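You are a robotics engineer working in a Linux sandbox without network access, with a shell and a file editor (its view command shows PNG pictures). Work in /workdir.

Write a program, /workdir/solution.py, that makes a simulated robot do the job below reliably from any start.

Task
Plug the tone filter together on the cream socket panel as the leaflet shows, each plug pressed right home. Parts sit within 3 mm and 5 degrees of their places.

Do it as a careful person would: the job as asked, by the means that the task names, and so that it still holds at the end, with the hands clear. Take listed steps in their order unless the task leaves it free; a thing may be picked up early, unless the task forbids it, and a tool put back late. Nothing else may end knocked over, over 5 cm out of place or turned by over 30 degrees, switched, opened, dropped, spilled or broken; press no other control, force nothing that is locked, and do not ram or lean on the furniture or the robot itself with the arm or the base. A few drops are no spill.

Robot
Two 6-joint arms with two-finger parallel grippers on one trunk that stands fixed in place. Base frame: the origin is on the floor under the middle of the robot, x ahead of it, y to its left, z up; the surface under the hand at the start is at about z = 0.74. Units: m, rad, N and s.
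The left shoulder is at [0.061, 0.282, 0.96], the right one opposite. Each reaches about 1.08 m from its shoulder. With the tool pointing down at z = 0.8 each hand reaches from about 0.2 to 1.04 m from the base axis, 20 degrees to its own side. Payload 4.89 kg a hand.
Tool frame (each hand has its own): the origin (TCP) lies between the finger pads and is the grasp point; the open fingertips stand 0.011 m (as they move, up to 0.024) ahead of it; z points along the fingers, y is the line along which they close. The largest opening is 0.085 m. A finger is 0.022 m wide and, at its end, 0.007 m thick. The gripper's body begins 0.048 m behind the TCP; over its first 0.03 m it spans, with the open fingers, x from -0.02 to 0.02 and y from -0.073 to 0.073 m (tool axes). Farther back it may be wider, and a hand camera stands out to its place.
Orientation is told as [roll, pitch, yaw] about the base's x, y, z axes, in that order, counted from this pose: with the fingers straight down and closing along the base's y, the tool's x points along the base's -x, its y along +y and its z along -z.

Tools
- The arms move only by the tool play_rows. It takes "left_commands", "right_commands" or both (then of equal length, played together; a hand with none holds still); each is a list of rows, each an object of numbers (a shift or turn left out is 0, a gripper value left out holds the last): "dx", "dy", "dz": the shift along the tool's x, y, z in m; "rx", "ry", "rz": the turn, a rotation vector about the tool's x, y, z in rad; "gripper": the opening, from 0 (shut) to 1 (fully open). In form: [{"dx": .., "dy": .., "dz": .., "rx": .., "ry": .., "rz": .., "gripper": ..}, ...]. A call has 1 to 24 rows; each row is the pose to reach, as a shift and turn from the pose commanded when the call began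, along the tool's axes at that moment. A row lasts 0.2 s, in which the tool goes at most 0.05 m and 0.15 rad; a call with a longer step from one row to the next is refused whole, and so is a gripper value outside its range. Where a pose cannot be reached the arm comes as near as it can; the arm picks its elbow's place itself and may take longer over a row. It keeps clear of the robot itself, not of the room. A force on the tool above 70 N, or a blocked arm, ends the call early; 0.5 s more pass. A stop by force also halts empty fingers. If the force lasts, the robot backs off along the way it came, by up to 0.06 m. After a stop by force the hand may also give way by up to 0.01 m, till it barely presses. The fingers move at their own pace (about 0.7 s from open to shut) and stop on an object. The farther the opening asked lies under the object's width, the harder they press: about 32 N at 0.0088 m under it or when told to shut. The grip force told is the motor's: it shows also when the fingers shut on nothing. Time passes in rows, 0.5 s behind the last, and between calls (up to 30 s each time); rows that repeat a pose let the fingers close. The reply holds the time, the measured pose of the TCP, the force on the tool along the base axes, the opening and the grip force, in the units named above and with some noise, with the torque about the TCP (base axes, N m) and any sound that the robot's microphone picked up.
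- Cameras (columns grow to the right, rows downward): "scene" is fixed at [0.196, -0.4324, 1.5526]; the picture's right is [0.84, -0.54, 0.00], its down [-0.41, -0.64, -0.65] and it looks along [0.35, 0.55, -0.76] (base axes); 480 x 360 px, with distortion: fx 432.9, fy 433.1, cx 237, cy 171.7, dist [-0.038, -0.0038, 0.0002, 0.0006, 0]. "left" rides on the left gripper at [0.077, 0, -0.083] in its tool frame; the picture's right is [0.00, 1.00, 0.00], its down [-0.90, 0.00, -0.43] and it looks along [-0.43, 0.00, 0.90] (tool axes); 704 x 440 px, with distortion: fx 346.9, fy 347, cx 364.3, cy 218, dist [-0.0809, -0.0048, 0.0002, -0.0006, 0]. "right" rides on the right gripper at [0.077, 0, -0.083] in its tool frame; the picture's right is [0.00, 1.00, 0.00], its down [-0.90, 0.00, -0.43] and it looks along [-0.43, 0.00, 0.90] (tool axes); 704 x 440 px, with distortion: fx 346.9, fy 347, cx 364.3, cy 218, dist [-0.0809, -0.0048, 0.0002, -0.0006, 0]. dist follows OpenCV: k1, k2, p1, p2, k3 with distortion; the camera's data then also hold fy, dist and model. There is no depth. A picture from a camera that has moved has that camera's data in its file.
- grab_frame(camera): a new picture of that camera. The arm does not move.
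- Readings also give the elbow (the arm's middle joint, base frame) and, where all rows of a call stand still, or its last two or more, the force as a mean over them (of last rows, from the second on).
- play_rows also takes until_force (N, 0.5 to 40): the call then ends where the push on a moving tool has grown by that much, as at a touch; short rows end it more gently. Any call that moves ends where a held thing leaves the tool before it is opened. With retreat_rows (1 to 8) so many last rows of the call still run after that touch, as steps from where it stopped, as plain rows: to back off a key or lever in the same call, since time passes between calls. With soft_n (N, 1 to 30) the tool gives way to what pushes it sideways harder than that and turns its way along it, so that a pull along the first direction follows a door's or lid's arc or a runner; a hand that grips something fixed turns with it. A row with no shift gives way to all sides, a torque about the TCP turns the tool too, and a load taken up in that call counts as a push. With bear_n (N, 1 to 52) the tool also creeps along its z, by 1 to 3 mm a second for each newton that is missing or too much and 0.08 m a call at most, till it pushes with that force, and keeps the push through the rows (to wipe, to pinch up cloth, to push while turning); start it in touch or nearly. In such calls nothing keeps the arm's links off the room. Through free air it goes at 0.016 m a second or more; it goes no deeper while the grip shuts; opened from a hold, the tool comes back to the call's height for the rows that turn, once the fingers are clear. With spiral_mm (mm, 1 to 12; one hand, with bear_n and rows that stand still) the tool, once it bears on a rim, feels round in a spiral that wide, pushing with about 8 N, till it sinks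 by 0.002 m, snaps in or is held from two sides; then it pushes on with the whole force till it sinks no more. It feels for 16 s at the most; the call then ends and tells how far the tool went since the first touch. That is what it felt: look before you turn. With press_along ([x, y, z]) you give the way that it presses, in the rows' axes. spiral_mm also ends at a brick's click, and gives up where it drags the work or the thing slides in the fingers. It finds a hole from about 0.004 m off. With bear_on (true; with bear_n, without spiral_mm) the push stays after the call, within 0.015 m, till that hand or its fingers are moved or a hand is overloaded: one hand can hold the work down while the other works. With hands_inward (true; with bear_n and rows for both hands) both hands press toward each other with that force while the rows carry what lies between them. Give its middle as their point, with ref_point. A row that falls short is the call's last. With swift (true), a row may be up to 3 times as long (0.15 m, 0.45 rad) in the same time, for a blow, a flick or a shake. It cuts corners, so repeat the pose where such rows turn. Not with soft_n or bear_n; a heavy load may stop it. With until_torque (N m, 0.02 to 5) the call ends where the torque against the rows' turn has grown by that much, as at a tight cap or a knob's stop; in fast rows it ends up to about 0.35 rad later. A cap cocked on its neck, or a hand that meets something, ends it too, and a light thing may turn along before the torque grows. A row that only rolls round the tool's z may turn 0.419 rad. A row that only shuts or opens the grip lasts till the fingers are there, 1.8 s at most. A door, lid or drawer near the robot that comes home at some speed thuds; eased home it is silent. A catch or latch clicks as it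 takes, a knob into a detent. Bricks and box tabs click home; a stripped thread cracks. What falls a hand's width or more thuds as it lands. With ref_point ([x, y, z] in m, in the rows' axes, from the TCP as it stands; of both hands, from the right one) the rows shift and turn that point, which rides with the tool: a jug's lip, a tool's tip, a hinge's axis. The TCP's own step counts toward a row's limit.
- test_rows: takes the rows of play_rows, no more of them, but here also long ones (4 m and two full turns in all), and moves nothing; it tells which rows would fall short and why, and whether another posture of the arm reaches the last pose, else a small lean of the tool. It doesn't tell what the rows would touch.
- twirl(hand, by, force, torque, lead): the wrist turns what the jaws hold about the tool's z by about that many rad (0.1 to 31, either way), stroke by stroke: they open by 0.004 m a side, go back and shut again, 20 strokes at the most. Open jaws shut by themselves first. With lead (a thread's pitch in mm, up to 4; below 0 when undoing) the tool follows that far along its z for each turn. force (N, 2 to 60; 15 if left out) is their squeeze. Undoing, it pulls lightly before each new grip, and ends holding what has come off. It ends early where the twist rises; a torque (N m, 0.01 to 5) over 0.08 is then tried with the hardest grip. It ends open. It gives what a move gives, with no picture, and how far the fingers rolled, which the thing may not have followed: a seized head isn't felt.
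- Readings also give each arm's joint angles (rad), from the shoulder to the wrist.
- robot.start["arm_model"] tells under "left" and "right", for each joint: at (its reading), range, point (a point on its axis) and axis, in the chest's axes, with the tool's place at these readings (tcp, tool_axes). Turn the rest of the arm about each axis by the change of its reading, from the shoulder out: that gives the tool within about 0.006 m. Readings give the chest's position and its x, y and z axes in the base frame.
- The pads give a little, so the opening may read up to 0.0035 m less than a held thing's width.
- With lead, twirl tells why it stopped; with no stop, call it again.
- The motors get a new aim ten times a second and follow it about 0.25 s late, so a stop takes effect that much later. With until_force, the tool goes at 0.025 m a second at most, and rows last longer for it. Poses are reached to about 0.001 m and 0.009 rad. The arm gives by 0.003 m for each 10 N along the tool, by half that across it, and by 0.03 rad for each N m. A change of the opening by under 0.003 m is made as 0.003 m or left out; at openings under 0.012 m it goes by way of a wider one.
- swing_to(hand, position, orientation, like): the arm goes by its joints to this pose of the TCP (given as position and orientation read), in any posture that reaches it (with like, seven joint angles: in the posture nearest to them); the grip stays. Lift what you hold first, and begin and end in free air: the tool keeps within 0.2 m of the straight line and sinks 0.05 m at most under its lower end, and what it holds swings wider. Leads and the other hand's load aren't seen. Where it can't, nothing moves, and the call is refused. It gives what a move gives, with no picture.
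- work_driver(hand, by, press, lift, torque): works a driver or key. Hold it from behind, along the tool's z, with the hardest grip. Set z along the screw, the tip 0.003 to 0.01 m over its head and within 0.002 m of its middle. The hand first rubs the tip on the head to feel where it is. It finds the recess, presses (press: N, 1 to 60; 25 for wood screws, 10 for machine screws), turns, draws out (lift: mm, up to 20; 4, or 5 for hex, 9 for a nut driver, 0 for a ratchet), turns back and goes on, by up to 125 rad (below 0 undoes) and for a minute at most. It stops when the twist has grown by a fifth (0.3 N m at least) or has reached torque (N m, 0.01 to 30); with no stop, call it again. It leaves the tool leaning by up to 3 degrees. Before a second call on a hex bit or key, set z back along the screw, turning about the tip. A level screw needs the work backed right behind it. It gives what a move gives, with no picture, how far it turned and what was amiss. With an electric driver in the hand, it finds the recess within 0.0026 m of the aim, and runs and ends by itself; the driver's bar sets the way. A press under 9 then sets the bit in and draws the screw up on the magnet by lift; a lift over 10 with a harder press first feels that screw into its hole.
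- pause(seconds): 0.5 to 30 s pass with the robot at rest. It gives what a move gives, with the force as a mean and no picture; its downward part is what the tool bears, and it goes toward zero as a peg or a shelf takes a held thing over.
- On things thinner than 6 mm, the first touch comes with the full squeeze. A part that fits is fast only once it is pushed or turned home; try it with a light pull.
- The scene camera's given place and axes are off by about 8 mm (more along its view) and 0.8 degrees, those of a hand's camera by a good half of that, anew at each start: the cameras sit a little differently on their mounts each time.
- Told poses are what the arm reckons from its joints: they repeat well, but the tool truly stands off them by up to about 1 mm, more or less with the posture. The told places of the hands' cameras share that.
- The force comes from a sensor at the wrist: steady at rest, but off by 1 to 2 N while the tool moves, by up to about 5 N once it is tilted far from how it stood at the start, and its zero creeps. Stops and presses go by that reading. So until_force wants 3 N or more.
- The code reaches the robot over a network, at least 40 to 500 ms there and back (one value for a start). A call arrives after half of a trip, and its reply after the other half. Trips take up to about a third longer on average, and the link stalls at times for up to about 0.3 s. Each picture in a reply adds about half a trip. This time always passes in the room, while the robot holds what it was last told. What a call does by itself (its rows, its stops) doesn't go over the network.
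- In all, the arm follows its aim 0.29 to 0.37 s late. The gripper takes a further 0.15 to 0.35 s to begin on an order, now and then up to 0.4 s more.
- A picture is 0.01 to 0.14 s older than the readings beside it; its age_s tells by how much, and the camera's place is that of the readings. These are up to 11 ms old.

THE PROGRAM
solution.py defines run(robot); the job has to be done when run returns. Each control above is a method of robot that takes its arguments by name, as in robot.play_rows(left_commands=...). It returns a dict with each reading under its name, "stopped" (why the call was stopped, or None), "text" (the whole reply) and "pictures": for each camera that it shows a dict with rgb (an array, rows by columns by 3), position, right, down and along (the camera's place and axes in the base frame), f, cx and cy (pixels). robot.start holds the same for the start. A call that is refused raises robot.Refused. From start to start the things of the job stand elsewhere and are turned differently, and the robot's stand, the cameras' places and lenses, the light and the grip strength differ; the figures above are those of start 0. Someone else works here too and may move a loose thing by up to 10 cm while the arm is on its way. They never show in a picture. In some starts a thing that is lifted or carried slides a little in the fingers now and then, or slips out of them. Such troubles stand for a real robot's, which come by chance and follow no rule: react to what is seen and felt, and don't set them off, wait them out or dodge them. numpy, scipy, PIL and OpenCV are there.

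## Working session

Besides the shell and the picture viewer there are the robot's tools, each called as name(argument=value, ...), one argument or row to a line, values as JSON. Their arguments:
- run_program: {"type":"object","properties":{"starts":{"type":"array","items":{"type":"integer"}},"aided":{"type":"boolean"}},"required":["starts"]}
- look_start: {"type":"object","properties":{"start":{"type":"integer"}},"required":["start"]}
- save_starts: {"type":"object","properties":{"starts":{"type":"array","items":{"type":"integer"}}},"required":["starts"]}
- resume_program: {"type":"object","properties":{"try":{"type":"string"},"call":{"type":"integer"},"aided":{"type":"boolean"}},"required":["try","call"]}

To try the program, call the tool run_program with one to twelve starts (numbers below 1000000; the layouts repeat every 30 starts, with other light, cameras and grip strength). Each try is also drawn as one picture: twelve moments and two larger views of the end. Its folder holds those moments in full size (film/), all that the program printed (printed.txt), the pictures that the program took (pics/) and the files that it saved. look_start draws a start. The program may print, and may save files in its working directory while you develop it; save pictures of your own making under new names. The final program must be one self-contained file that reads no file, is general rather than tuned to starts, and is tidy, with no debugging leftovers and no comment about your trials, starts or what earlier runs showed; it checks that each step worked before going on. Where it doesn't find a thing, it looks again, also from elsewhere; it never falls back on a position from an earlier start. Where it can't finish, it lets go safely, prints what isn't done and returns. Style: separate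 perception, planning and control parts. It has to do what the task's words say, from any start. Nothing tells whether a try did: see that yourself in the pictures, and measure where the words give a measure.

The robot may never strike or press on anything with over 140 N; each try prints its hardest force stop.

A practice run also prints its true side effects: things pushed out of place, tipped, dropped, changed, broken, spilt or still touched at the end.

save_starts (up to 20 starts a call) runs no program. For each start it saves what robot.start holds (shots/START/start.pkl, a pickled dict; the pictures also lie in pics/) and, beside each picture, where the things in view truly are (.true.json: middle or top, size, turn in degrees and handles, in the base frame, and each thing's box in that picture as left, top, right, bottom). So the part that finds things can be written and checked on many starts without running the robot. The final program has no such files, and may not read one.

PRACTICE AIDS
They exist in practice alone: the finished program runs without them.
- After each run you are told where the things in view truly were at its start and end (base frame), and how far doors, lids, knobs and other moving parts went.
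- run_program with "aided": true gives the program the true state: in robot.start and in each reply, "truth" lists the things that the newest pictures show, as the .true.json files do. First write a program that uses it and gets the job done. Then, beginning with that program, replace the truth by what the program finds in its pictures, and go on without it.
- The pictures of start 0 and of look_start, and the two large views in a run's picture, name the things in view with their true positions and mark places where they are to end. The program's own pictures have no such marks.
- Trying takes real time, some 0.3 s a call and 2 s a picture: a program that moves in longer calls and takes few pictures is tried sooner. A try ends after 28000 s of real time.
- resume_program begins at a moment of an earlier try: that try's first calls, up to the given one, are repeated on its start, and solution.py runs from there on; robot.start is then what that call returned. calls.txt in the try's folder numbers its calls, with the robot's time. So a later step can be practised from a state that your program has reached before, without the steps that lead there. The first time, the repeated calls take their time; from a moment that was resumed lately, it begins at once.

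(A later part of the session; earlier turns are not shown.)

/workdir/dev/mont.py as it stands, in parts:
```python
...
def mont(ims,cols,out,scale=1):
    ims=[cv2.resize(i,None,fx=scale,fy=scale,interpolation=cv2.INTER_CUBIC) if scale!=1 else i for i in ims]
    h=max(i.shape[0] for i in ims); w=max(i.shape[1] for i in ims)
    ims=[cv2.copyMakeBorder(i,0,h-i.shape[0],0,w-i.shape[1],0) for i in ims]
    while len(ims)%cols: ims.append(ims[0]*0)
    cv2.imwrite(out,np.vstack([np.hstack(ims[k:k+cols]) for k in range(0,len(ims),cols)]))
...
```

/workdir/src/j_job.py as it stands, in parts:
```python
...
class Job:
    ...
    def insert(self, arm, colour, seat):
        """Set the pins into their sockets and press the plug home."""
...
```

run_program(
  starts=[1200,1231,1262,1293,1324,1355,1386,1417,1448,1479,1510,1541],
)

```text
start 1200: the program ran to its end; ended at 918 s after 492 calls; force stops 0; side effects: none; picture: runs/015_start1200/film.png
truly, at the start (base frame, m): red capacitor plug middle [0.473, 0.302, 0.748], turned -33.0 degrees; blue resistor plug middle [0.585, 0.229, 0.775], turned -90.0 degrees; black link plug middle [0.585, 0.167, 0.775], turned -90.0 degrees; yellow capacitor plug middle [0.523, 0.167, 0.775], turned -90.0 degrees; green resistor plug middle [0.706, 0.194, 0.753], turned -2.0 degrees; yellow capacitor plug middle [0.633, 0.3, 0.748], turned -22.0 degrees; blue resistor plug middle [0.585, -0.239, 0.775], turned -90.0 degrees; yellow capacitor plug middle [0.647, -0.177, 0.775], turned -90.0 degrees; yellow capacitor plug middle [0.647, -0.239, 0.775], turned -90.0 degrees; black link plug middle [0.585, -0.177, 0.775], turned -90.0 degrees; red capacitor plug middle [0.444, -0.151, 0.748], turned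 95.0 degrees; green resistor plug middle [0.473, -0.258, 0.757], turned 91.0 degrees; bulged capacitor middle [0.5, 0.41, 0.775], turned -90.0 degrees; steel thumb nut middle [0.495, 0.533, 0.858], turned -90.0 degrees; small plywood block middle [0.5, 0.41, 0.749], turned -90.0 degrees; yellow duster middle [0.545, -0.456, 0.758], its own corners [[0.592, -0.43, 0.741], [0.633, -0.507, 0.752], [0.457, -0.463, 0.741], [0.438, -0.383, 0.742]], 24% lying open
truly, at the end (base frame, m): red capacitor plug middle [0.539, -0.043, 0.788], turned 0.0 degrees; blue resistor plug middle [0.643, 0.023, 0.788], turned -90.0 degrees; black link plug middle [0.538, 0.014, 0.788], turned 0.0 degrees; yellow capacitor plug middle [0.595, 0.014, 0.788], turned 0.0 degrees; green resistor plug middle [0.538, -0.1, 0.788], turned 0.0 degrees; yellow capacitor plug middle [0.538, 0.071, 0.788], turned 0.0 degrees; blue resistor plug middle [0.596, -0.043, 0.788], turned -180.0 degrees; yellow capacitor plug middle [0.595, -0.1, 0.788], turned -180.0 degrees; yellow capacitor plug middle [0.643, -0.091, 0.788], turned -90.0 degrees; black link plug middle [0.643, -0.033, 0.788], turned -90.0 degrees; red capacitor plug middle [0.643, 0.081, 0.788], turned -90.0 degrees; green resistor plug middle [0.595, 0.071, 0.788], turned -180.0 degrees; bulged capacitor middle [0.5, 0.41, 0.775], turned -90.0 degrees; small plywood block middle [0.5, 0.41, 0.749], turned -90.0 degrees; yellow duster middle [0.545, -0.456, 0.758], its own corners [[0.592, -0.43, 0.741], [0.633, -0.507, 0.752], [0.457, -0.463, 0.741], [0.438, -0.383, 0.742]], 24% lying open; green capacitor cover middle [0.495, 0.615, 0.821], turned -90.0 degrees
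back row, place 1: the plug slipped out of the left hand; looking again.
back row, place 4: the plug slipped out of the right hand; looking again.
front row, place 1: the plug slipped out of the right hand; looking again.
front row, place 1: the plug slipped out of the right hand; looking again.
All plugs are pressed home.

start 1231: the program ran to its end; ended at 740 s after 390 calls; force stops 0; side effects: none; picture: runs/015_start1231/film.png
truly, at the start (base frame, m): red capacitor plug middle [0.569, 0.239, 0.75], turned -89.0 degrees; blue resistor plug middle [0.711, 0.28, 0.753], turned -90.0 degrees; black link plug middle [0.685, 0.167, 0.775], turned -90.0 degrees; yellow capacitor plug middle [0.623, 0.167, 0.775], turned -90.0 degrees; green resistor plug middle [0.822, 0.191, 0.748], turned 93.0 degrees; yellow capacitor plug middle [0.747, 0.229, 0.775], turned -90.0 degrees; blue resistor plug middle [0.717, -0.3, 0.748], turned -114.0 degrees; yellow capacitor plug middle [0.747, -0.177, 0.775], turned -90.0 degrees; yellow capacitor plug middle [0.747, -0.239, 0.775], turned -90.0 degrees; black link plug middle [0.685, -0.177, 0.775], turned -90.0 degrees; red capacitor plug middle [0.548, -0.164, 0.748], turned 83.0 degrees; green resistor plug middle [0.651, -0.312, 0.748], turned 141.0 degrees; yellow duster middle [0.645, -0.456, 0.758], its own corners [[0.692, -0.429, 0.741], [0.733, -0.507, 0.752], [0.557, -0.463, 0.741], [0.538, -0.382, 0.742]], 24% lying open; bulged capacitor middle [0.6, 0.41, 0.775], turned -90.0 degrees; steel thumb nut middle [0.595, 0.533, 0.858], turned -90.0 degrees; small plywood block middle [0.6, 0.41, 0.749], turned -90.0 degrees
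truly, at the end (base frame, m): red capacitor plug middle [0.638, -0.043, 0.788], turned 0.0 degrees; blue resistor plug middle [0.695, -0.043, 0.788], turned 0.0 degrees; black link plug middle [0.638, 0.014, 0.788], turned 0.0 degrees; yellow capacitor plug middle [0.638, 0.071, 0.788], turned 0.0 degrees; green resistor plug middle [0.638, -0.1, 0.788], turned 0.0 degrees; yellow capacitor plug middle [0.695, 0.014, 0.788], turned 0.0 degrees; blue resistor plug middle [0.743, 0.024, 0.788], turned 90.0 degrees; yellow capacitor plug middle [0.695, -0.1, 0.788], turned 180.0 degrees; yellow capacitor plug middle [0.743, -0.09, 0.788], turned -90.0 degrees; black link plug middle [0.743, -0.033, 0.788], turned -90.0 degrees; red capacitor plug middle [0.743, 0.081, 0.788], turned 90.0 degrees; green resistor plug middle [0.695, 0.071, 0.788], turned 180.0 degrees; steel thumb nut middle [0.595, 0.533, 0.858], turned -90.0 degrees; bulged capacitor middle [0.6, 0.41, 0.775], turned -90.0 degrees; small plywood block middle [0.6, 0.41, 0.749], turned -90.0 degrees; yellow duster middle [0.645, -0.456, 0.758], its own corners [[0.692, -0.429, 0.741], [0.733, -0.507, 0.752], [0.557, -0.463, 0.741], [0.538, -0.382, 0.742]], 24% lying open
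back row, place 1: the plug slipped out of the right hand; looking again.
back row, place 2: the blue plug is not where it was; looking again.
All plugs are pressed home.

start 1262: the program ran to its end; ended at 651 s after 322 calls; force stops 0; side effects: none; picture: runs/015_start1262/film.png
truly, at the start (base frame, m): red capacitor plug middle [0.52, 0.298, 0.748], turned 160.0 degrees; blue resistor plug middle [0.642, 0.281, 0.753], turned 91.0 degrees; black link plug middle [0.635, 0.167, 0.775], turned -90.0 degrees; yellow capacitor plug middle [0.573, 0.167, 0.775], turned -90.0 degrees; green resistor plug middle [0.761, 0.212, 0.752], turned 177.0 degrees; yellow capacitor plug middle [0.7, 0.28, 0.75], turned 166.0 degrees; blue resistor plug middle [0.635, -0.239, 0.775], turned -90.0 degrees; yellow capacitor plug middle [0.697, -0.177, 0.775], turned -90.0 degrees; yellow capacitor plug middle [0.659, -0.306, 0.748], turned -139.0 degrees; black link plug middle [0.635, -0.177, 0.775], turned -90.0 degrees; red capacitor plug middle [0.573, -0.177, 0.775], turned -90.0 degrees; green resistor plug middle [0.483, -0.249, 0.748], turned -116.0 degrees; steel thumb nut middle [0.545, 0.533, 0.858], turned -90.0 degrees; bulged capacitor middle [0.55, 0.41, 0.775], turned -90.0 degrees; small plywood block middle [0.55, 0.41, 0.749], turned -90.0 degrees; green capacitor cover middle [0.545, 0.615, 0.821], turned -90.0 degrees
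truly, at the end (base frame, m): red capacitor plug middle [0.589, -0.043, 0.788], turned 0.0 degrees; blue resistor plug middle [0.646, -0.043, 0.788], turned 0.0 degrees; black link plug middle [0.588, 0.014, 0.788], turned 0.0 degrees; yellow capacitor plug middle [0.645, 0.014, 0.788], turned 0.0 degrees; green resistor plug middle [0.588, -0.1, 0.788], turned 0.0 degrees; yellow capacitor plug middle [0.646, -0.1, 0.788], turned 0.0 degrees; blue resistor plug middle [0.693, 0.024, 0.788], turned -90.0 degrees; yellow capacitor plug middle [0.693, -0.09, 0.788], turned -90.0 degrees; yellow capacitor plug middle [0.588, 0.071, 0.788], turned -180.0 degrees; black link plug middle [0.693, -0.033, 0.788], turned -90.0 degrees; red capacitor plug middle [0.693, 0.081, 0.788], turned -90.0 degrees; green resistor plug middle [0.645, 0.071, 0.788], turned -180.0 degrees; steel thumb nut middle [0.545, 0.533, 0.858], turned -90.0 degrees; bulged capacitor middle [0.55, 0.41, 0.775], turned -90.0 degrees; small plywood block middle [0.55, 0.41, 0.749], turned -90.0 degrees; yellow duster middle [0.595, -0.456, 0.758], its own corners [[0.642, -0.43, 0.741], [0.683, -0.507, 0.752], [0.507, -0.463, 0.741], [0.488, -0.383, 0.742]], 24% lying open
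All plugs are pressed home.

start 1293: the program ran to its end; ended at 641 s after 278 calls; force stops 0; side effects: none; picture: runs/015_start1293/film.png
truly, at the start (base frame, m): red capacitor plug middle [0.573, 0.279, 0.775], turned -90.0 degrees; blue resistor plug middle [0.635, 0.279, 0.775], turned -90.0 degrees; black link plug middle [0.635, 0.217, 0.775], turned -90.0 degrees; yellow capacitor plug middle [0.573, 0.217, 0.775], turned -90.0 degrees; green resistor plug middle [0.751, 0.235, 0.75], turned 95.0 degrees; yellow capacitor plug middle [0.666, 0.342, 0.748], turned -155.0 degrees; blue resistor plug middle [0.635, -0.189, 0.775], turned -90.0 degrees; yellow capacitor plug middle [0.697, -0.127, 0.775], turned -90.0 degrees; yellow capacitor plug middle [0.697, -0.189, 0.775], turned -90.0 degrees; black link plug middle [0.635, -0.127, 0.775], turned -90.0 degrees; red capacitor plug middle [0.519, -0.113, 0.75], turned -95.0 degrees; green resistor plug middle [0.573, -0.189, 0.775], turned -90.0 degrees; bulged capacitor middle [0.55, 0.46, 0.775], turned -90.0 degrees; small plywood block middle [0.55, 0.46, 0.749], turned -90.0 degrees; steel thumb nut middle [0.545, 0.583, 0.858], turned -90.0 degrees; cream socket panel middle [0.635, 0.045, 0.766], turned -90.0 degrees
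truly, at the end (base frame, m): red capacitor plug middle [0.693, 0.13, 0.788], turned -90.0 degrees; blue resistor plug middle [0.693, 0.073, 0.788], turned -90.0 degrees; black link plug middle [0.589, 0.064, 0.788], turned 0.0 degrees; yellow capacitor plug middle [0.589, 0.121, 0.788], turned 0.0 degrees; green resistor plug middle [0.589, -0.05, 0.788], turned 0.0 degrees; yellow capacitor plug middle [0.693, -0.04, 0.788], turned 90.0 degrees; blue resistor plug middle [0.646, 0.007, 0.788], turned -180.0 degrees; yellow capacitor plug middle [0.646, 0.064, 0.788], turned -180.0 degrees; yellow capacitor plug middle [0.646, -0.05, 0.788], turned -180.0 degrees; black link plug middle [0.693, 0.017, 0.788], turned -90.0 degrees; red capacitor plug middle [0.589, 0.007, 0.788], turned -180.0 degrees; green resistor plug middle [0.646, 0.121, 0.788], turned -180.0 degrees; steel thumb nut middle [0.545, 0.583, 0.858], turned -90.0 degrees; bulged capacitor middle [0.55, 0.46, 0.775], turned -90.0 degrees; small plywood block middle [0.55, 0.46, 0.749], turned -90.0 degrees; yellow duster middle [0.595, -0.406, 0.758], its own corners [[0.642, -0.38, 0.741], [0.683, -0.457, 0.752], [0.507, -0.413, 0.741], [0.488, -0.333, 0.742]], 24% lying open
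back row, place 4: the yellow plug is not where it was; looking again.
All plugs are pressed home.

start 1324: the program ran to its end; ended at 601 s after 298 calls; force stops 0; side effects: none; picture: runs/015_start1324/film.png
truly, at the start (base frame, m): red capacitor plug middle [0.547, 0.293, 0.748], turned -52.0 degrees; blue resistor plug middle [0.635, 0.229, 0.775], turned -90.0 degrees; black link plug middle [0.635, 0.167, 0.775], turned -90.0 degrees; yellow capacitor plug middle [0.573, 0.167, 0.775], turned -90.0 degrees; green resistor plug middle [0.754, 0.166, 0.754], turned 9.0 degrees; yellow capacitor plug middle [0.697, 0.229, 0.775], turned -90.0 degrees; blue resistor plug middle [0.588, -0.311, 0.748], turned 154.0 degrees; yellow capacitor plug middle [0.697, -0.177, 0.775], turned -90.0 degrees; yellow capacitor plug middle [0.697, -0.239, 0.775], turned -90.0 degrees; black link plug middle [0.635, -0.177, 0.775], turned -90.0 degrees; red capacitor plug middle [0.492, -0.16, 0.748], turned 169.0 degrees; green resistor plug middle [0.505, -0.255, 0.748], turned -146.0 degrees; bulged capacitor middle [0.55, 0.41, 0.775], turned -90.0 degrees; steel thumb nut middle [0.545, 0.533, 0.858], turned -90.0 degrees; small plywood block middle [0.55, 0.41, 0.749], turned -90.0 degrees; cream socket panel middle [0.635, -0.005, 0.766], turned -90.0 degrees
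truly, at the end (base frame, m): red capacitor plug middle [0.589, -0.043, 0.788], turned 0.0 degrees; blue resistor plug middle [0.693, 0.023, 0.788], turned -90.0 degrees; black link plug middle [0.589, 0.014, 0.788], turned 0.0 degrees; yellow capacitor plug middle [0.589, 0.071, 0.788], turned 0.0 degrees; green resistor plug middle [0.589, -0.1, 0.788], turned 0.0 degrees; yellow capacitor plug middle [0.646, 0.014, 0.788], turned 0.0 degrees; blue resistor plug middle [0.646, -0.043, 0.788], turned -180.0 degrees; yellow capacitor plug middle [0.646, -0.1, 0.788], turned -180.0 degrees; yellow capacitor plug middle [0.693, -0.091, 0.788], turned -90.0 degrees; black link plug middle [0.693, -0.033, 0.788], turned -90.0 degrees; red capacitor plug middle [0.693, 0.081, 0.788], turned 90.0 degrees; green resistor plug middle [0.646, 0.071, 0.788], turned -180.0 degrees; bulged capacitor middle [0.55, 0.41, 0.775], turned -90.0 degrees; small plywood block middle [0.55, 0.41, 0.749], turned -90.0 degrees; yellow duster middle [0.595, -0.456, 0.758], its own corners [[0.642, -0.43, 0.741], [0.683, -0.507, 0.752], [0.507, -0.463, 0.741], [0.488, -0.383, 0.742]], 24% lying open; green capacitor cover middle [0.545, 0.615, 0.821], turned -90.0 degrees
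All plugs are pressed home.

start 1355: the program ran to its end; ended at 633 s after 285 calls; force stops 0; side effects: none; picture: runs/015_start1355/film.png
truly, at the start (base frame, m): red capacitor plug middle [0.523, 0.179, 0.775], turned -90.0 degrees; blue resistor plug middle [0.585, 0.179, 0.775], turned -90.0 degrees; black link plug middle [0.585, 0.117, 0.775], turned -90.0 degrees; yellow capacitor plug middle [0.523, 0.117, 0.775], turned -90.0 degrees; green resistor plug middle [0.745, 0.1, 0.748], turned -4.0 degrees; yellow capacitor plug middle [0.647, 0.179, 0.775], turned -90.0 degrees; blue resistor plug middle [0.621, -0.338, 0.75], turned -11.0 degrees; yellow capacitor plug middle [0.647, -0.227, 0.775], turned -90.0 degrees; yellow capacitor plug middle [0.647, -0.289, 0.775], turned -90.0 degrees; black link plug middle [0.585, -0.227, 0.775], turned -90.0 degrees; red capacitor plug middle [0.523, -0.227, 0.775], turned -90.0 degrees; green resistor plug middle [0.546, -0.358, 0.748], turned 179.0 degrees; bulged capacitor middle [0.5, 0.36, 0.775], turned -90.0 degrees; small plywood block middle [0.5, 0.36, 0.749], turned -90.0 degrees; cream socket panel middle [0.585, -0.055, 0.766], turned -90.0 degrees; steel thumb nut middle [0.495, 0.483, 0.858], turned -90.0 degrees
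truly, at the end (base frame, m): red capacitor plug middle [0.643, 0.031, 0.788], turned -90.0 degrees; blue resistor plug middle [0.595, -0.093, 0.788], turned 0.0 degrees; black link plug middle [0.538, -0.036, 0.788], turned 0.0 degrees; yellow capacitor plug middle [0.595, -0.036, 0.788], turned 0.0 degrees; green resistor plug middle [0.539, -0.15, 0.788], turned 0.0 degrees; yellow capacitor plug middle [0.538, 0.021, 0.788], turned 0.0 degrees; blue resistor plug middle [0.643, -0.026, 0.788], turned 90.0 degrees; yellow capacitor plug middle [0.596, -0.15, 0.788], turned -180.0 degrees; yellow capacitor plug middle [0.643, -0.14, 0.788], turned -90.0 degrees; black link plug middle [0.643, -0.083, 0.788], turned -90.0 degrees; red capacitor plug middle [0.538, -0.093, 0.788], turned -180.0 degrees; green resistor plug middle [0.595, 0.021, 0.788], turned -180.0 degrees; steel thumb nut middle [0.495, 0.483, 0.858], turned -90.0 degrees; bulged capacitor middle [0.5, 0.36, 0.775], turned -90.0 degrees; small plywood block middle [0.5, 0.36, 0.749], turned -90.0 degrees; yellow duster middle [0.545, -0.506, 0.758], its own corners [[0.592, -0.479, 0.741], [0.633, -0.557, 0.752], [0.457, -0.513, 0.741], [0.438, -0.432, 0.742]], 24% lying open
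middle row, place 1: the right hand did not close on the plug; looking again.
All plugs are pressed home.

start 1386: the program ran to its end; ended at 550 s after 265 calls; force stops 0; side effects: none; picture: runs/015_start1386/film.png
truly, at the start (base frame, m): red capacitor plug middle [0.432, 0.306, 0.748], turned -180.0 degrees; blue resistor plug middle [0.583, 0.337, 0.748], turned 95.0 degrees; black link plug middle [0.585, 0.217, 0.775], turned -90.0 degrees; yellow capacitor plug middle [0.523, 0.217, 0.775], turned -90.0 degrees; green resistor plug middle [0.647, 0.217, 0.775], turned -90.0 degrees; yellow capacitor plug middle [0.647, 0.279, 0.775], turned -90.0 degrees; blue resistor plug middle [0.585, -0.189, 0.775], turned -90.0 degrees; yellow capacitor plug middle [0.647, -0.127, 0.775], turned -90.0 degrees; yellow capacitor plug middle [0.647, -0.189, 0.775], turned -90.0 degrees; black link plug middle [0.585, -0.127, 0.775], turned -90.0 degrees; red capacitor plug middle [0.523, -0.127, 0.775], turned -90.0 degrees; green resistor plug middle [0.53, -0.266, 0.748], turned -141.0 degrees; bulged capacitor middle [0.5, 0.46, 0.775], turned -90.0 degrees; yellow duster middle [0.545, -0.406, 0.758], its own corners [[0.592, -0.38, 0.741], [0.633, -0.457, 0.752], [0.457, -0.413, 0.741], [0.438, -0.333, 0.742]], 24% lying open; cream socket panel middle [0.585, 0.045, 0.766], turned -90.0 degrees; small plywood block middle [0.5, 0.46, 0.749], turned -90.0 degrees
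truly, at the end (base frame, m): red capacitor plug middle [0.643, 0.131, 0.788], turned 90.0 degrees; blue resistor plug middle [0.595, 0.007, 0.788], turned 0.0 degrees; black link plug middle [0.538, 0.064, 0.788], turned 0.0 degrees; yellow capacitor plug middle [0.538, 0.121, 0.788], turned 0.0 degrees; green resistor plug middle [0.538, -0.05, 0.788], turned 0.0 degrees; yellow capacitor plug middle [0.595, 0.064, 0.788], turned 0.0 degrees; blue resistor plug middle [0.643, 0.074, 0.788], turned -90.0 degrees; yellow capacitor plug middle [0.595, -0.05, 0.788], turned 180.0 degrees; yellow capacitor plug middle [0.643, -0.04, 0.788], turned -90.0 degrees; black link plug middle [0.643, 0.016, 0.788], turned -90.0 degrees; red capacitor plug middle [0.538, 0.007, 0.788], turned 180.0 degrees; green resistor plug middle [0.595, 0.121, 0.788], turned 180.0 degrees; steel thumb nut middle [0.495, 0.583, 0.858], turned -90.0 degrees; bulged capacitor middle [0.5, 0.46, 0.775], turned -90.0 degrees; small plywood block middle [0.5, 0.46, 0.749], turned -90.0 degrees; yellow duster middle [0.545, -0.406, 0.758], its own corners [[0.592, -0.38, 0.741], [0.633, -0.457, 0.752], [0.457, -0.413, 0.741], [0.438, -0.333, 0.742]], 24% lying open
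All plugs are pressed home.

start 1417: the program ran to its end; ended at 654 s after 297 calls; force stops 0; side effects: none; picture: runs/015_start1417/film.png
truly, at the start (base frame, m): red capacitor plug middle [0.452, 0.273, 0.748], turned -126.0 degrees; blue resistor plug middle [0.585, 0.279, 0.775], turned -90.0 degrees; black link plug middle [0.585, 0.217, 0.775], turned -90.0 degrees; yellow capacitor plug middle [0.523, 0.217, 0.775], turned -90.0 degrees; green resistor plug middle [0.647, 0.217, 0.775], turned -90.0 degrees; yellow capacitor plug middle [0.647, 0.279, 0.775], turned -90.0 degrees; blue resistor plug middle [0.621, -0.24, 0.75], turned -142.0 degrees; yellow capacitor plug middle [0.647, -0.127, 0.775], turned -90.0 degrees; yellow capacitor plug middle [0.647, -0.189, 0.775], turned -90.0 degrees; black link plug middle [0.585, -0.127, 0.775], turned -90.0 degrees; red capacitor plug middle [0.523, -0.127, 0.775], turned -90.0 degrees; green resistor plug middle [0.556, -0.28, 0.748], turned 117.0 degrees; bulged capacitor middle [0.5, 0.46, 0.775], turned -90.0 degrees; small plywood block middle [0.5, 0.46, 0.749], turned -90.0 degrees; steel thumb nut middle [0.495, 0.583, 0.858], turned -90.0 degrees; cream socket panel middle [0.585, 0.045, 0.766], turned -90.0 degrees
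truly, at the end (base frame, m): red capacitor plug middle [0.538, 0.007, 0.788], turned 0.0 degrees; blue resistor plug middle [0.643, 0.074, 0.788], turned -90.0 degrees; black link plug middle [0.538, 0.064, 0.788], turned 0.0 degrees; yellow capacitor plug middle [0.538, 0.121, 0.788], turned 0.0 degrees; green resistor plug middle [0.595, 0.121, 0.788], turned 0.0 degrees; yellow capacitor plug middle [0.595, 0.064, 0.788], turned 0.0 degrees; blue resistor plug middle [0.595, 0.007, 0.788], turned 0.0 degrees; yellow capacitor plug middle [0.595, -0.05, 0.788], turned 180.0 degrees; yellow capacitor plug middle [0.643, -0.04, 0.788], turned -90.0 degrees; black link plug middle [0.643, 0.017, 0.788], turned -90.0 degrees; red capacitor plug middle [0.643, 0.131, 0.788], turned -90.0 degrees; green resistor plug middle [0.538, -0.05, 0.788], turned 180.0 degrees; bulged capacitor middle [0.5, 0.46, 0.775], turned -90.0 degrees; small plywood block middle [0.5, 0.46, 0.749], turned -90.0 degrees; yellow duster middle [0.545, -0.406, 0.758], its own corners [[0.592, -0.38, 0.741], [0.633, -0.457, 0.752], [0.457, -0.413, 0.741], [0.438, -0.333, 0.742]], 24% lying open; green capacitor cover middle [0.495, 0.665, 0.821], turned -90.0 degrees
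back row, place 1: the plug slipped out of the left hand; looking again.
All plugs are pressed home.

start 1448: the program ran to its end; ended at 722 s after 348 calls; force stops 0; side effects: none; picture: runs/015_start1448/film.png
truly, at the start (base frame, m): red capacitor plug middle [0.579, 0.282, 0.752], turned -112.0 degrees; blue resistor plug middle [0.671, 0.289, 0.748], turned 68.0 degrees; black link plug middle [0.635, 0.167, 0.775], turned -90.0 degrees; yellow capacitor plug middle [0.573, 0.167, 0.775], turned -90.0 degrees; green resistor plug middle [0.796, 0.141, 0.748], turned -162.0 degrees; yellow capacitor plug middle [0.757, 0.294, 0.748], turned -16.0 degrees; blue resistor plug middle [0.627, -0.314, 0.748], turned -163.0 degrees; yellow capacitor plug middle [0.697, -0.177, 0.775], turned -90.0 degrees; yellow capacitor plug middle [0.697, -0.239, 0.775], turned -90.0 degrees; black link plug middle [0.635, -0.177, 0.775], turned -90.0 degrees; red capacitor plug middle [0.496, -0.137, 0.748], turned 156.0 degrees; green resistor plug middle [0.495, -0.25, 0.748], turned 74.0 degrees; bulged capacitor middle [0.55, 0.41, 0.775], turned -90.0 degrees; small plywood block middle [0.55, 0.41, 0.749], turned -90.0 degrees; steel thumb nut middle [0.545, 0.533, 0.858], turned -90.0 degrees; cream socket panel middle [0.635, -0.005, 0.766], turned -90.0 degrees
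truly, at the end (base frame, m): red capacitor plug middle [0.588, -0.043, 0.788], turned 0.0 degrees; blue resistor plug middle [0.645, -0.043, 0.788], turned 0.0 degrees; black link plug middle [0.588, 0.014, 0.788], turned 0.0 degrees; yellow capacitor plug middle [0.588, 0.071, 0.788], turned 0.0 degrees; green resistor plug middle [0.588, -0.1, 0.788], turned 0.0 degrees; yellow capacitor plug middle [0.693, -0.09, 0.788], turned 90.0 degrees; blue resistor plug middle [0.693, 0.023, 0.788], turned -90.0 degrees; yellow capacitor plug middle [0.645, 0.014, 0.788], turned -180.0 degrees; yellow capacitor plug middle [0.645, -0.1, 0.788], turned -180.0 degrees; black link plug middle [0.693, -0.033, 0.788], turned -90.0 degrees; red capacitor plug middle [0.693, 0.08, 0.788], turned 90.0 degrees; green resistor plug middle [0.645, 0.071, 0.788], turned -180.0 degrees; bulged capacitor middle [0.55, 0.41, 0.775], turned -90.0 degrees; small plywood block middle [0.55, 0.41, 0.749], turned -90.0 degrees; yellow duster middle [0.595, -0.456, 0.758], its own corners [[0.642, -0.43, 0.741], [0.683, -0.507, 0.752], [0.507, -0.463, 0.741], [0.488, -0.383, 0.742]], 24% lying open; green capacitor cover middle [0.545, 0.615, 0.821], turned -90.0 degrees
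All plugs are pressed home.

start 1479: the program ran to its end; ended at 690 s after 347 calls; force stops 0; side effects: none; picture: runs/015_start1479/film.png
truly, at the start (base frame, m): red capacitor plug middle [0.673, 0.279, 0.775], turned -90.0 degrees; blue resistor plug middle [0.713, 0.335, 0.748], turned 117.0 degrees; black link plug middle [0.735, 0.217, 0.775], turned -90.0 degrees; yellow capacitor plug middle [0.673, 0.217, 0.775], turned -90.0 degrees; green resistor plug middle [0.857, 0.249, 0.753], turned 28.0 degrees; yellow capacitor plug middle [0.797, 0.279, 0.775], turned -90.0 degrees; blue resistor plug middle [0.7, -0.253, 0.748], turned 176.0 degrees; yellow capacitor plug middle [0.797, -0.127, 0.775], turned -90.0 degrees; yellow capacitor plug middle [0.797, -0.189, 0.775], turned -90.0 degrees; black link plug middle [0.735, -0.127, 0.775], turned -90.0 degrees; red capacitor plug middle [0.601, -0.113, 0.748], turned -45.0 degrees; green resistor plug middle [0.617, -0.191, 0.754], turned -1.0 degrees; steel thumb nut middle [0.645, 0.583, 0.858], turned -90.0 degrees; bulged capacitor middle [0.65, 0.46, 0.775], turned -90.0 degrees; small plywood block middle [0.65, 0.46, 0.749], turned -90.0 degrees; yellow duster middle [0.695, -0.406, 0.758], its own corners [[0.742, -0.38, 0.741], [0.783, -0.457, 0.752], [0.607, -0.413, 0.741], [0.588, -0.333, 0.742]], 24% lying open
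truly, at the end (base frame, m): red capacitor plug middle [0.793, 0.131, 0.788], turned -90.0 degrees; blue resistor plug middle [0.745, 0.007, 0.788], turned 0.0 degrees; black link plug middle [0.688, 0.064, 0.788], turned 0.0 degrees; yellow capacitor plug middle [0.688, 0.121, 0.788], turned 0.0 degrees; green resistor plug middle [0.745, 0.121, 0.788], turned 0.0 degrees; yellow capacitor plug middle [0.745, 0.064, 0.788], turned 0.0 degrees; blue resistor plug middle [0.793, 0.074, 0.788], turned -90.0 degrees; yellow capacitor plug middle [0.745, -0.05, 0.788], turned 180.0 degrees; yellow capacitor plug middle [0.793, -0.04, 0.788], turned -90.0 degrees; black link plug middle [0.793, 0.017, 0.788], turned -90.0 degrees; red capacitor plug middle [0.688, 0.007, 0.788], turned 180.0 degrees; green resistor plug middle [0.688, -0.05, 0.788], turned 0.0 degrees; bulged capacitor middle [0.65, 0.46, 0.775], turned -90.0 degrees; small plywood block middle [0.65, 0.46, 0.749], turned -90.0 degrees; green capacitor cover middle [0.645, 0.665, 0.821], turned -90.0 degrees; yellow duster middle [0.695, -0.406, 0.758], its own corners [[0.742, -0.38, 0.741], [0.783, -0.457, 0.752], [0.607, -0.413, 0.741], [0.588, -0.333, 0.742]], 24% lying open
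back row, place 2: the plug slipped out of the right hand; looking again.
All plugs are pressed home.

start 1510: the program ran to its end; ended at 693 s after 342 calls; force stops 0; side effects: none; picture: runs/015_start1510/film.png
truly, at the start (base frame, m): red capacitor plug middle [0.44, 0.299, 0.748], turned 54.0 degrees; blue resistor plug middle [0.601, 0.348, 0.748], turned -39.0 degrees; black link plug middle [0.585, 0.217, 0.775], turned -90.0 degrees; yellow capacitor plug middle [0.523, 0.217, 0.775], turned -90.0 degrees; green resistor plug middle [0.647, 0.217, 0.775], turned -90.0 degrees; yellow capacitor plug middle [0.647, 0.279, 0.775], turned -90.0 degrees; blue resistor plug middle [0.585, -0.25, 0.748], turned -177.0 degrees; yellow capacitor plug middle [0.647, -0.127, 0.775], turned -90.0 degrees; yellow capacitor plug middle [0.627, -0.247, 0.748], turned 81.0 degrees; black link plug middle [0.585, -0.127, 0.775], turned -90.0 degrees; red capacitor plug middle [0.452, -0.116, 0.748], turned -21.0 degrees; green resistor plug middle [0.513, -0.244, 0.748], turned -76.0 degrees; steel thumb nut middle [0.495, 0.583, 0.858], turned -90.0 degrees; bulged capacitor middle [0.5, 0.46, 0.775], turned -90.0 degrees; small plywood block middle [0.5, 0.46, 0.749], turned -90.0 degrees; power supply leaflet middle [0.829, 0.645, 0.873], turned -90.0 degrees
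truly, at the end (base frame, m): red capacitor plug middle [0.539, 0.007, 0.788], turned 0.0 degrees; blue resistor plug middle [0.643, 0.074, 0.788], turned 90.0 degrees; black link plug middle [0.539, 0.064, 0.788], turned 0.0 degrees; yellow capacitor plug middle [0.643, -0.041, 0.788], turned -90.0 degrees; green resistor plug middle [0.596, 0.121, 0.788], turned 0.0 degrees; yellow capacitor plug middle [0.596, 0.064, 0.788], turned 0.0 degrees; blue resistor plug middle [0.596, 0.007, 0.788], turned 180.0 degrees; yellow capacitor plug middle [0.596, -0.05, 0.788], turned 180.0 degrees; yellow capacitor plug middle [0.539, 0.121, 0.788], turned 180.0 degrees; black link plug middle [0.643, 0.017, 0.788], turned -90.0 degrees; red capacitor plug middle [0.643, 0.13, 0.788], turned 90.0 degrees; green resistor plug middle [0.539, -0.05, 0.788], turned 0.0 degrees; steel thumb nut middle [0.495, 0.583, 0.858], turned -90.0 degrees; bulged capacitor middle [0.5, 0.46, 0.775], turned -90.0 degrees; small plywood block middle [0.5, 0.46, 0.749], turned -90.0 degrees; yellow duster middle [0.545, -0.406, 0.758], its own corners [[0.592, -0.38, 0.741], [0.633, -0.457, 0.752], [0.457, -0.413, 0.741], [0.438, -0.333, 0.742]], 24% lying open
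All plugs are pressed home.

start 1541: the program ran to its end; ended at 505 s after 247 calls; force stops 0; side effects: none; picture: runs/015_start1541/film.png
truly, at the start (base frame, m): red capacitor plug middle [0.523, 0.229, 0.775], turned -90.0 degrees; blue resistor plug middle [0.585, 0.229, 0.775], turned -90.0 degrees; black link plug middle [0.585, 0.167, 0.775], turned -90.0 degrees; yellow capacitor plug middle [0.523, 0.167, 0.775], turned -90.0 degrees; green resistor plug middle [0.734, 0.125, 0.748], turned -135.0 degrees; yellow capacitor plug middle [0.647, 0.229, 0.775], turned -90.0 degrees; blue resistor plug middle [0.585, -0.239, 0.775], turned -90.0 degrees; yellow capacitor plug middle [0.647, -0.177, 0.775], turned -90.0 degrees; yellow capacitor plug middle [0.647, -0.239, 0.775], turned -90.0 degrees; black link plug middle [0.585, -0.177, 0.775], turned -90.0 degrees; red capacitor plug middle [0.446, -0.117, 0.748], turned 179.0 degrees; green resistor plug middle [0.46, -0.255, 0.75], turned -49.0 degrees; bulged capacitor middle [0.5, 0.41, 0.775], turned -90.0 degrees; yellow duster middle [0.545, -0.456, 0.758], its own corners [[0.592, -0.43, 0.741], [0.633, -0.507, 0.752], [0.457, -0.463, 0.741], [0.438, -0.383, 0.742]], 24% lying open; small plywood block middle [0.5, 0.41, 0.749], turned -90.0 degrees; steel thumb nut middle [0.495, 0.533, 0.858], turned -90.0 degrees
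truly, at the end (base frame, m): red capacitor plug middle [0.643, 0.08, 0.788], turned -90.0 degrees; blue resistor plug middle [0.643, 0.023, 0.788], turned -90.0 degrees; black link plug middle [0.539, 0.014, 0.788], turned 0.0 degrees; yellow capacitor plug middle [0.539, 0.071, 0.788], turned 0.0 degrees; green resistor plug middle [0.539, -0.1, 0.788], turned 0.0 degrees; yellow capacitor plug middle [0.596, 0.014, 0.788], turned 0.0 degrees; blue resistor plug middle [0.596, -0.043, 0.788], turned 180.0 degrees; yellow capacitor plug middle [0.596, -0.1, 0.788], turned 180.0 degrees; yellow capacitor plug middle [0.643, -0.091, 0.788], turned -90.0 degrees; black link plug middle [0.643, -0.034, 0.788], turned -90.0 degrees; red capacitor plug middle [0.539, -0.043, 0.788], turned 180.0 degrees; green resistor plug middle [0.596, 0.071, 0.788], turned 180.0 degrees; bulged capacitor middle [0.5, 0.41, 0.775], turned -90.0 degrees; small plywood block middle [0.5, 0.41, 0.749], turned -90.0 degrees; yellow duster middle [0.545, -0.456, 0.758], its own corners [[0.592, -0.43, 0.741], [0.633, -0.507, 0.752], [0.457, -0.463, 0.741], [0.438, -0.383, 0.742]], 24% lying open; power supply chassis middle [0.54, 0.615, 0.8], turned -90.0 degrees
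All plugs are pressed home.
```

```bash
cd /workdir && ls runs/015_start1355 runs/015_start1355/pics | head -120 | tr '\n' ' '; echo; cat runs/015_start1355/printed.txt; sed -n 95,150p runs/015_start1355/calls.txt | tr '\n' ';'; cat dev/mont.py
```

```text
runs/015_start1355: calls.txt film film.png pics printed.txt solution.py  runs/015_start1355/pics: 000_left.json 000_left.png 000_right.json 000_right.png 000_scene.json 000_scene.png 004_left.json 004_left.png 006_left.json 006_left.png 009_left.json 009_left.png 011_left.json 011_left.png 014_left.json 014_left.png 017_left.json 017_left.png 019_left.json 019_left.png 022_left.json 022_left.png 024_left.json 024_left.png 027_left.json 027_left.png 031_right.json 031_right.png 034_right.json 034_right.png 036_right.json 036_right.png 039_right.json 039_right.png 041_right.json 041_right.png 044_right.json 044_right.png 046_right.json 046_right.png 049_right.json 049_right.png 051_right.json 051_right.png 054_right.json 054_right.png 058_left.json 058_left.png 065_left.json 065_left.png 076_right.json 076_right.png 078_right.json 078_right.png 080_right.json 080_right.png 083_right.json 083_right.png 092_right.json 092_right.png 102_left.json 102_left.png 112_right.json 112_right.png 118_right.json 118_right.png 121_right.json 121_right.png 133_right.json 133_right.png 139_right.json 139_right.png 147_right.json 147_right.png 149_right.json 149_right.png 151_right.json 151_right.png 153_right.json 153_right.png 156_right.json 156_right.png 165_left.json 165_left.png 167_left.json 167_left.png 169_left.json 169_left.png 171_left.json 171_left.png 173_left.json 173_left.png 177_right.json 177_right.png 179_right.json 179_right.png 181_right.json 181_right.png 183_right.json 183_right.png 186_right.json 186_right.png 188_right.json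 188_right.png 190_right.json 190_right.png 192_right.json 192_right.png 199_right.json 199_right.png 208_left.json 
middle row, place 1: the right hand did not close on the plug; looking again.
All plugs are pressed home.
95 207.6 s grab_frame;96 212.0 s play_rows;97 213.8 s pause;98 216.3 s play_rows;99 217.9 s play_rows;100 219.5 s play_rows;101 221.3 s play_rows;102 226.1 s play_rows;103 227.6 s play_rows;104 230.4 s play_rows;105 230.7 s grab_frame;106 234.1 s play_rows;107 235.7 s play_rows;108 237.1 s play_rows;109 239.9 s play_rows;110 240.2 s grab_frame;111 241.9 s play_rows;112 245.5 s play_rows;113 248.6 s play_rows;114 250.4 s play_rows;115 252.0 s play_rows;116 256.3 s play_rows;117 256.6 s grab_frame;118 259.5 s play_rows;119 259.8 s grab_frame;120 262.4 s play_rows;121 262.7 s grab_frame;122 265.1 s play_rows;123 265.4 s grab_frame;124 273.2 s play_rows;125 273.5 s grab_frame;126 277.1 s play_rows;127 279.1 s play_rows;128 280.6 s pause;129 282.4 s play_rows;130 283.6 s play_rows;131 287.6 s play_rows;132 291.2 s play_rows;133 291.5 s grab_frame;134 294.7 s play_rows;135 295.0 s grab_frame;136 297.6 s play_rows;137 297.9 s grab_frame;138 300.5 s play_rows;139 300.8 s grab_frame;140 303.6 s play_rows;141 303.9 s grab_frame;142 308.6 s play_rows;143 311.6 s play_rows;144 311.9 s grab_frame;145 314.5 s play_rows;146 314.8 s grab_frame;147 317.4 s play_rows;148 317.7 s grab_frame;149 320.5 s play_rows;150 320.8 s grab_frame;import sys,pickle,cv2,numpy as np
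def mont(ims,cols,out,scale=1):
    ims=[cv2.resize(i,None,fx=scale,fy=scale,interpolation=cv2.INTER_CUBIC) if scale!=1 else i for i in ims]
    h=max(i.shape[0] for i in ims); w=max(i.shape[1] for i in ims)
    ims=[cv2.copyMakeBorder(i,0,h-i.shape[0],0,w-i.shape[1],0) for i in ims]
    while len(ims)%cols: ims.append(ims[0]*0)
    cv2.imwrite(out,np.vstack([np.hstack(ims[k:k+cols]) for k in range(0,len(ims),cols)]))
if __name__=='__main__':
    log=pickle.load(open(sys.argv[1]+'/log.pkl','rb'))
    idx=eval(sys.argv[2]); cols=int(sys.argv[3]); scale=float(sys.argv[4]); rot=len(sys.argv)>5
    ims=[]
    for i in idx:
        if i>=len(log): break
        e=log[i]; im=list(e[2]['pictures'].values())[0]['rgb'][:,:,::-1].copy()
        if rot: im=im[::-1,::-1].copy()
        cv2.putText(im,f'{i} {e[0]}',(4,14),0,0.5,(255,0,255),1); ims.append(im)
    mont(ims,cols,'tmp/m.png',scale)
```

```bash
cd /workdir && python3 - <<'E'
import sys,cv2; sys.path.insert(0,'dev')
from mont import mont
ims=[]
for n in ('149','151','153','156','177','179'):
    im=cv2.imread(f'runs/015_start1355/pics/{n}_right.png')[::-1,::-1].copy(); cv2.putText(im,n,(4,18),0,0.6,(255,0,255),2); ims.append(im)
mont(ims,2,'tmp/m.png',0.9)
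E
```

```text
(no output)
```

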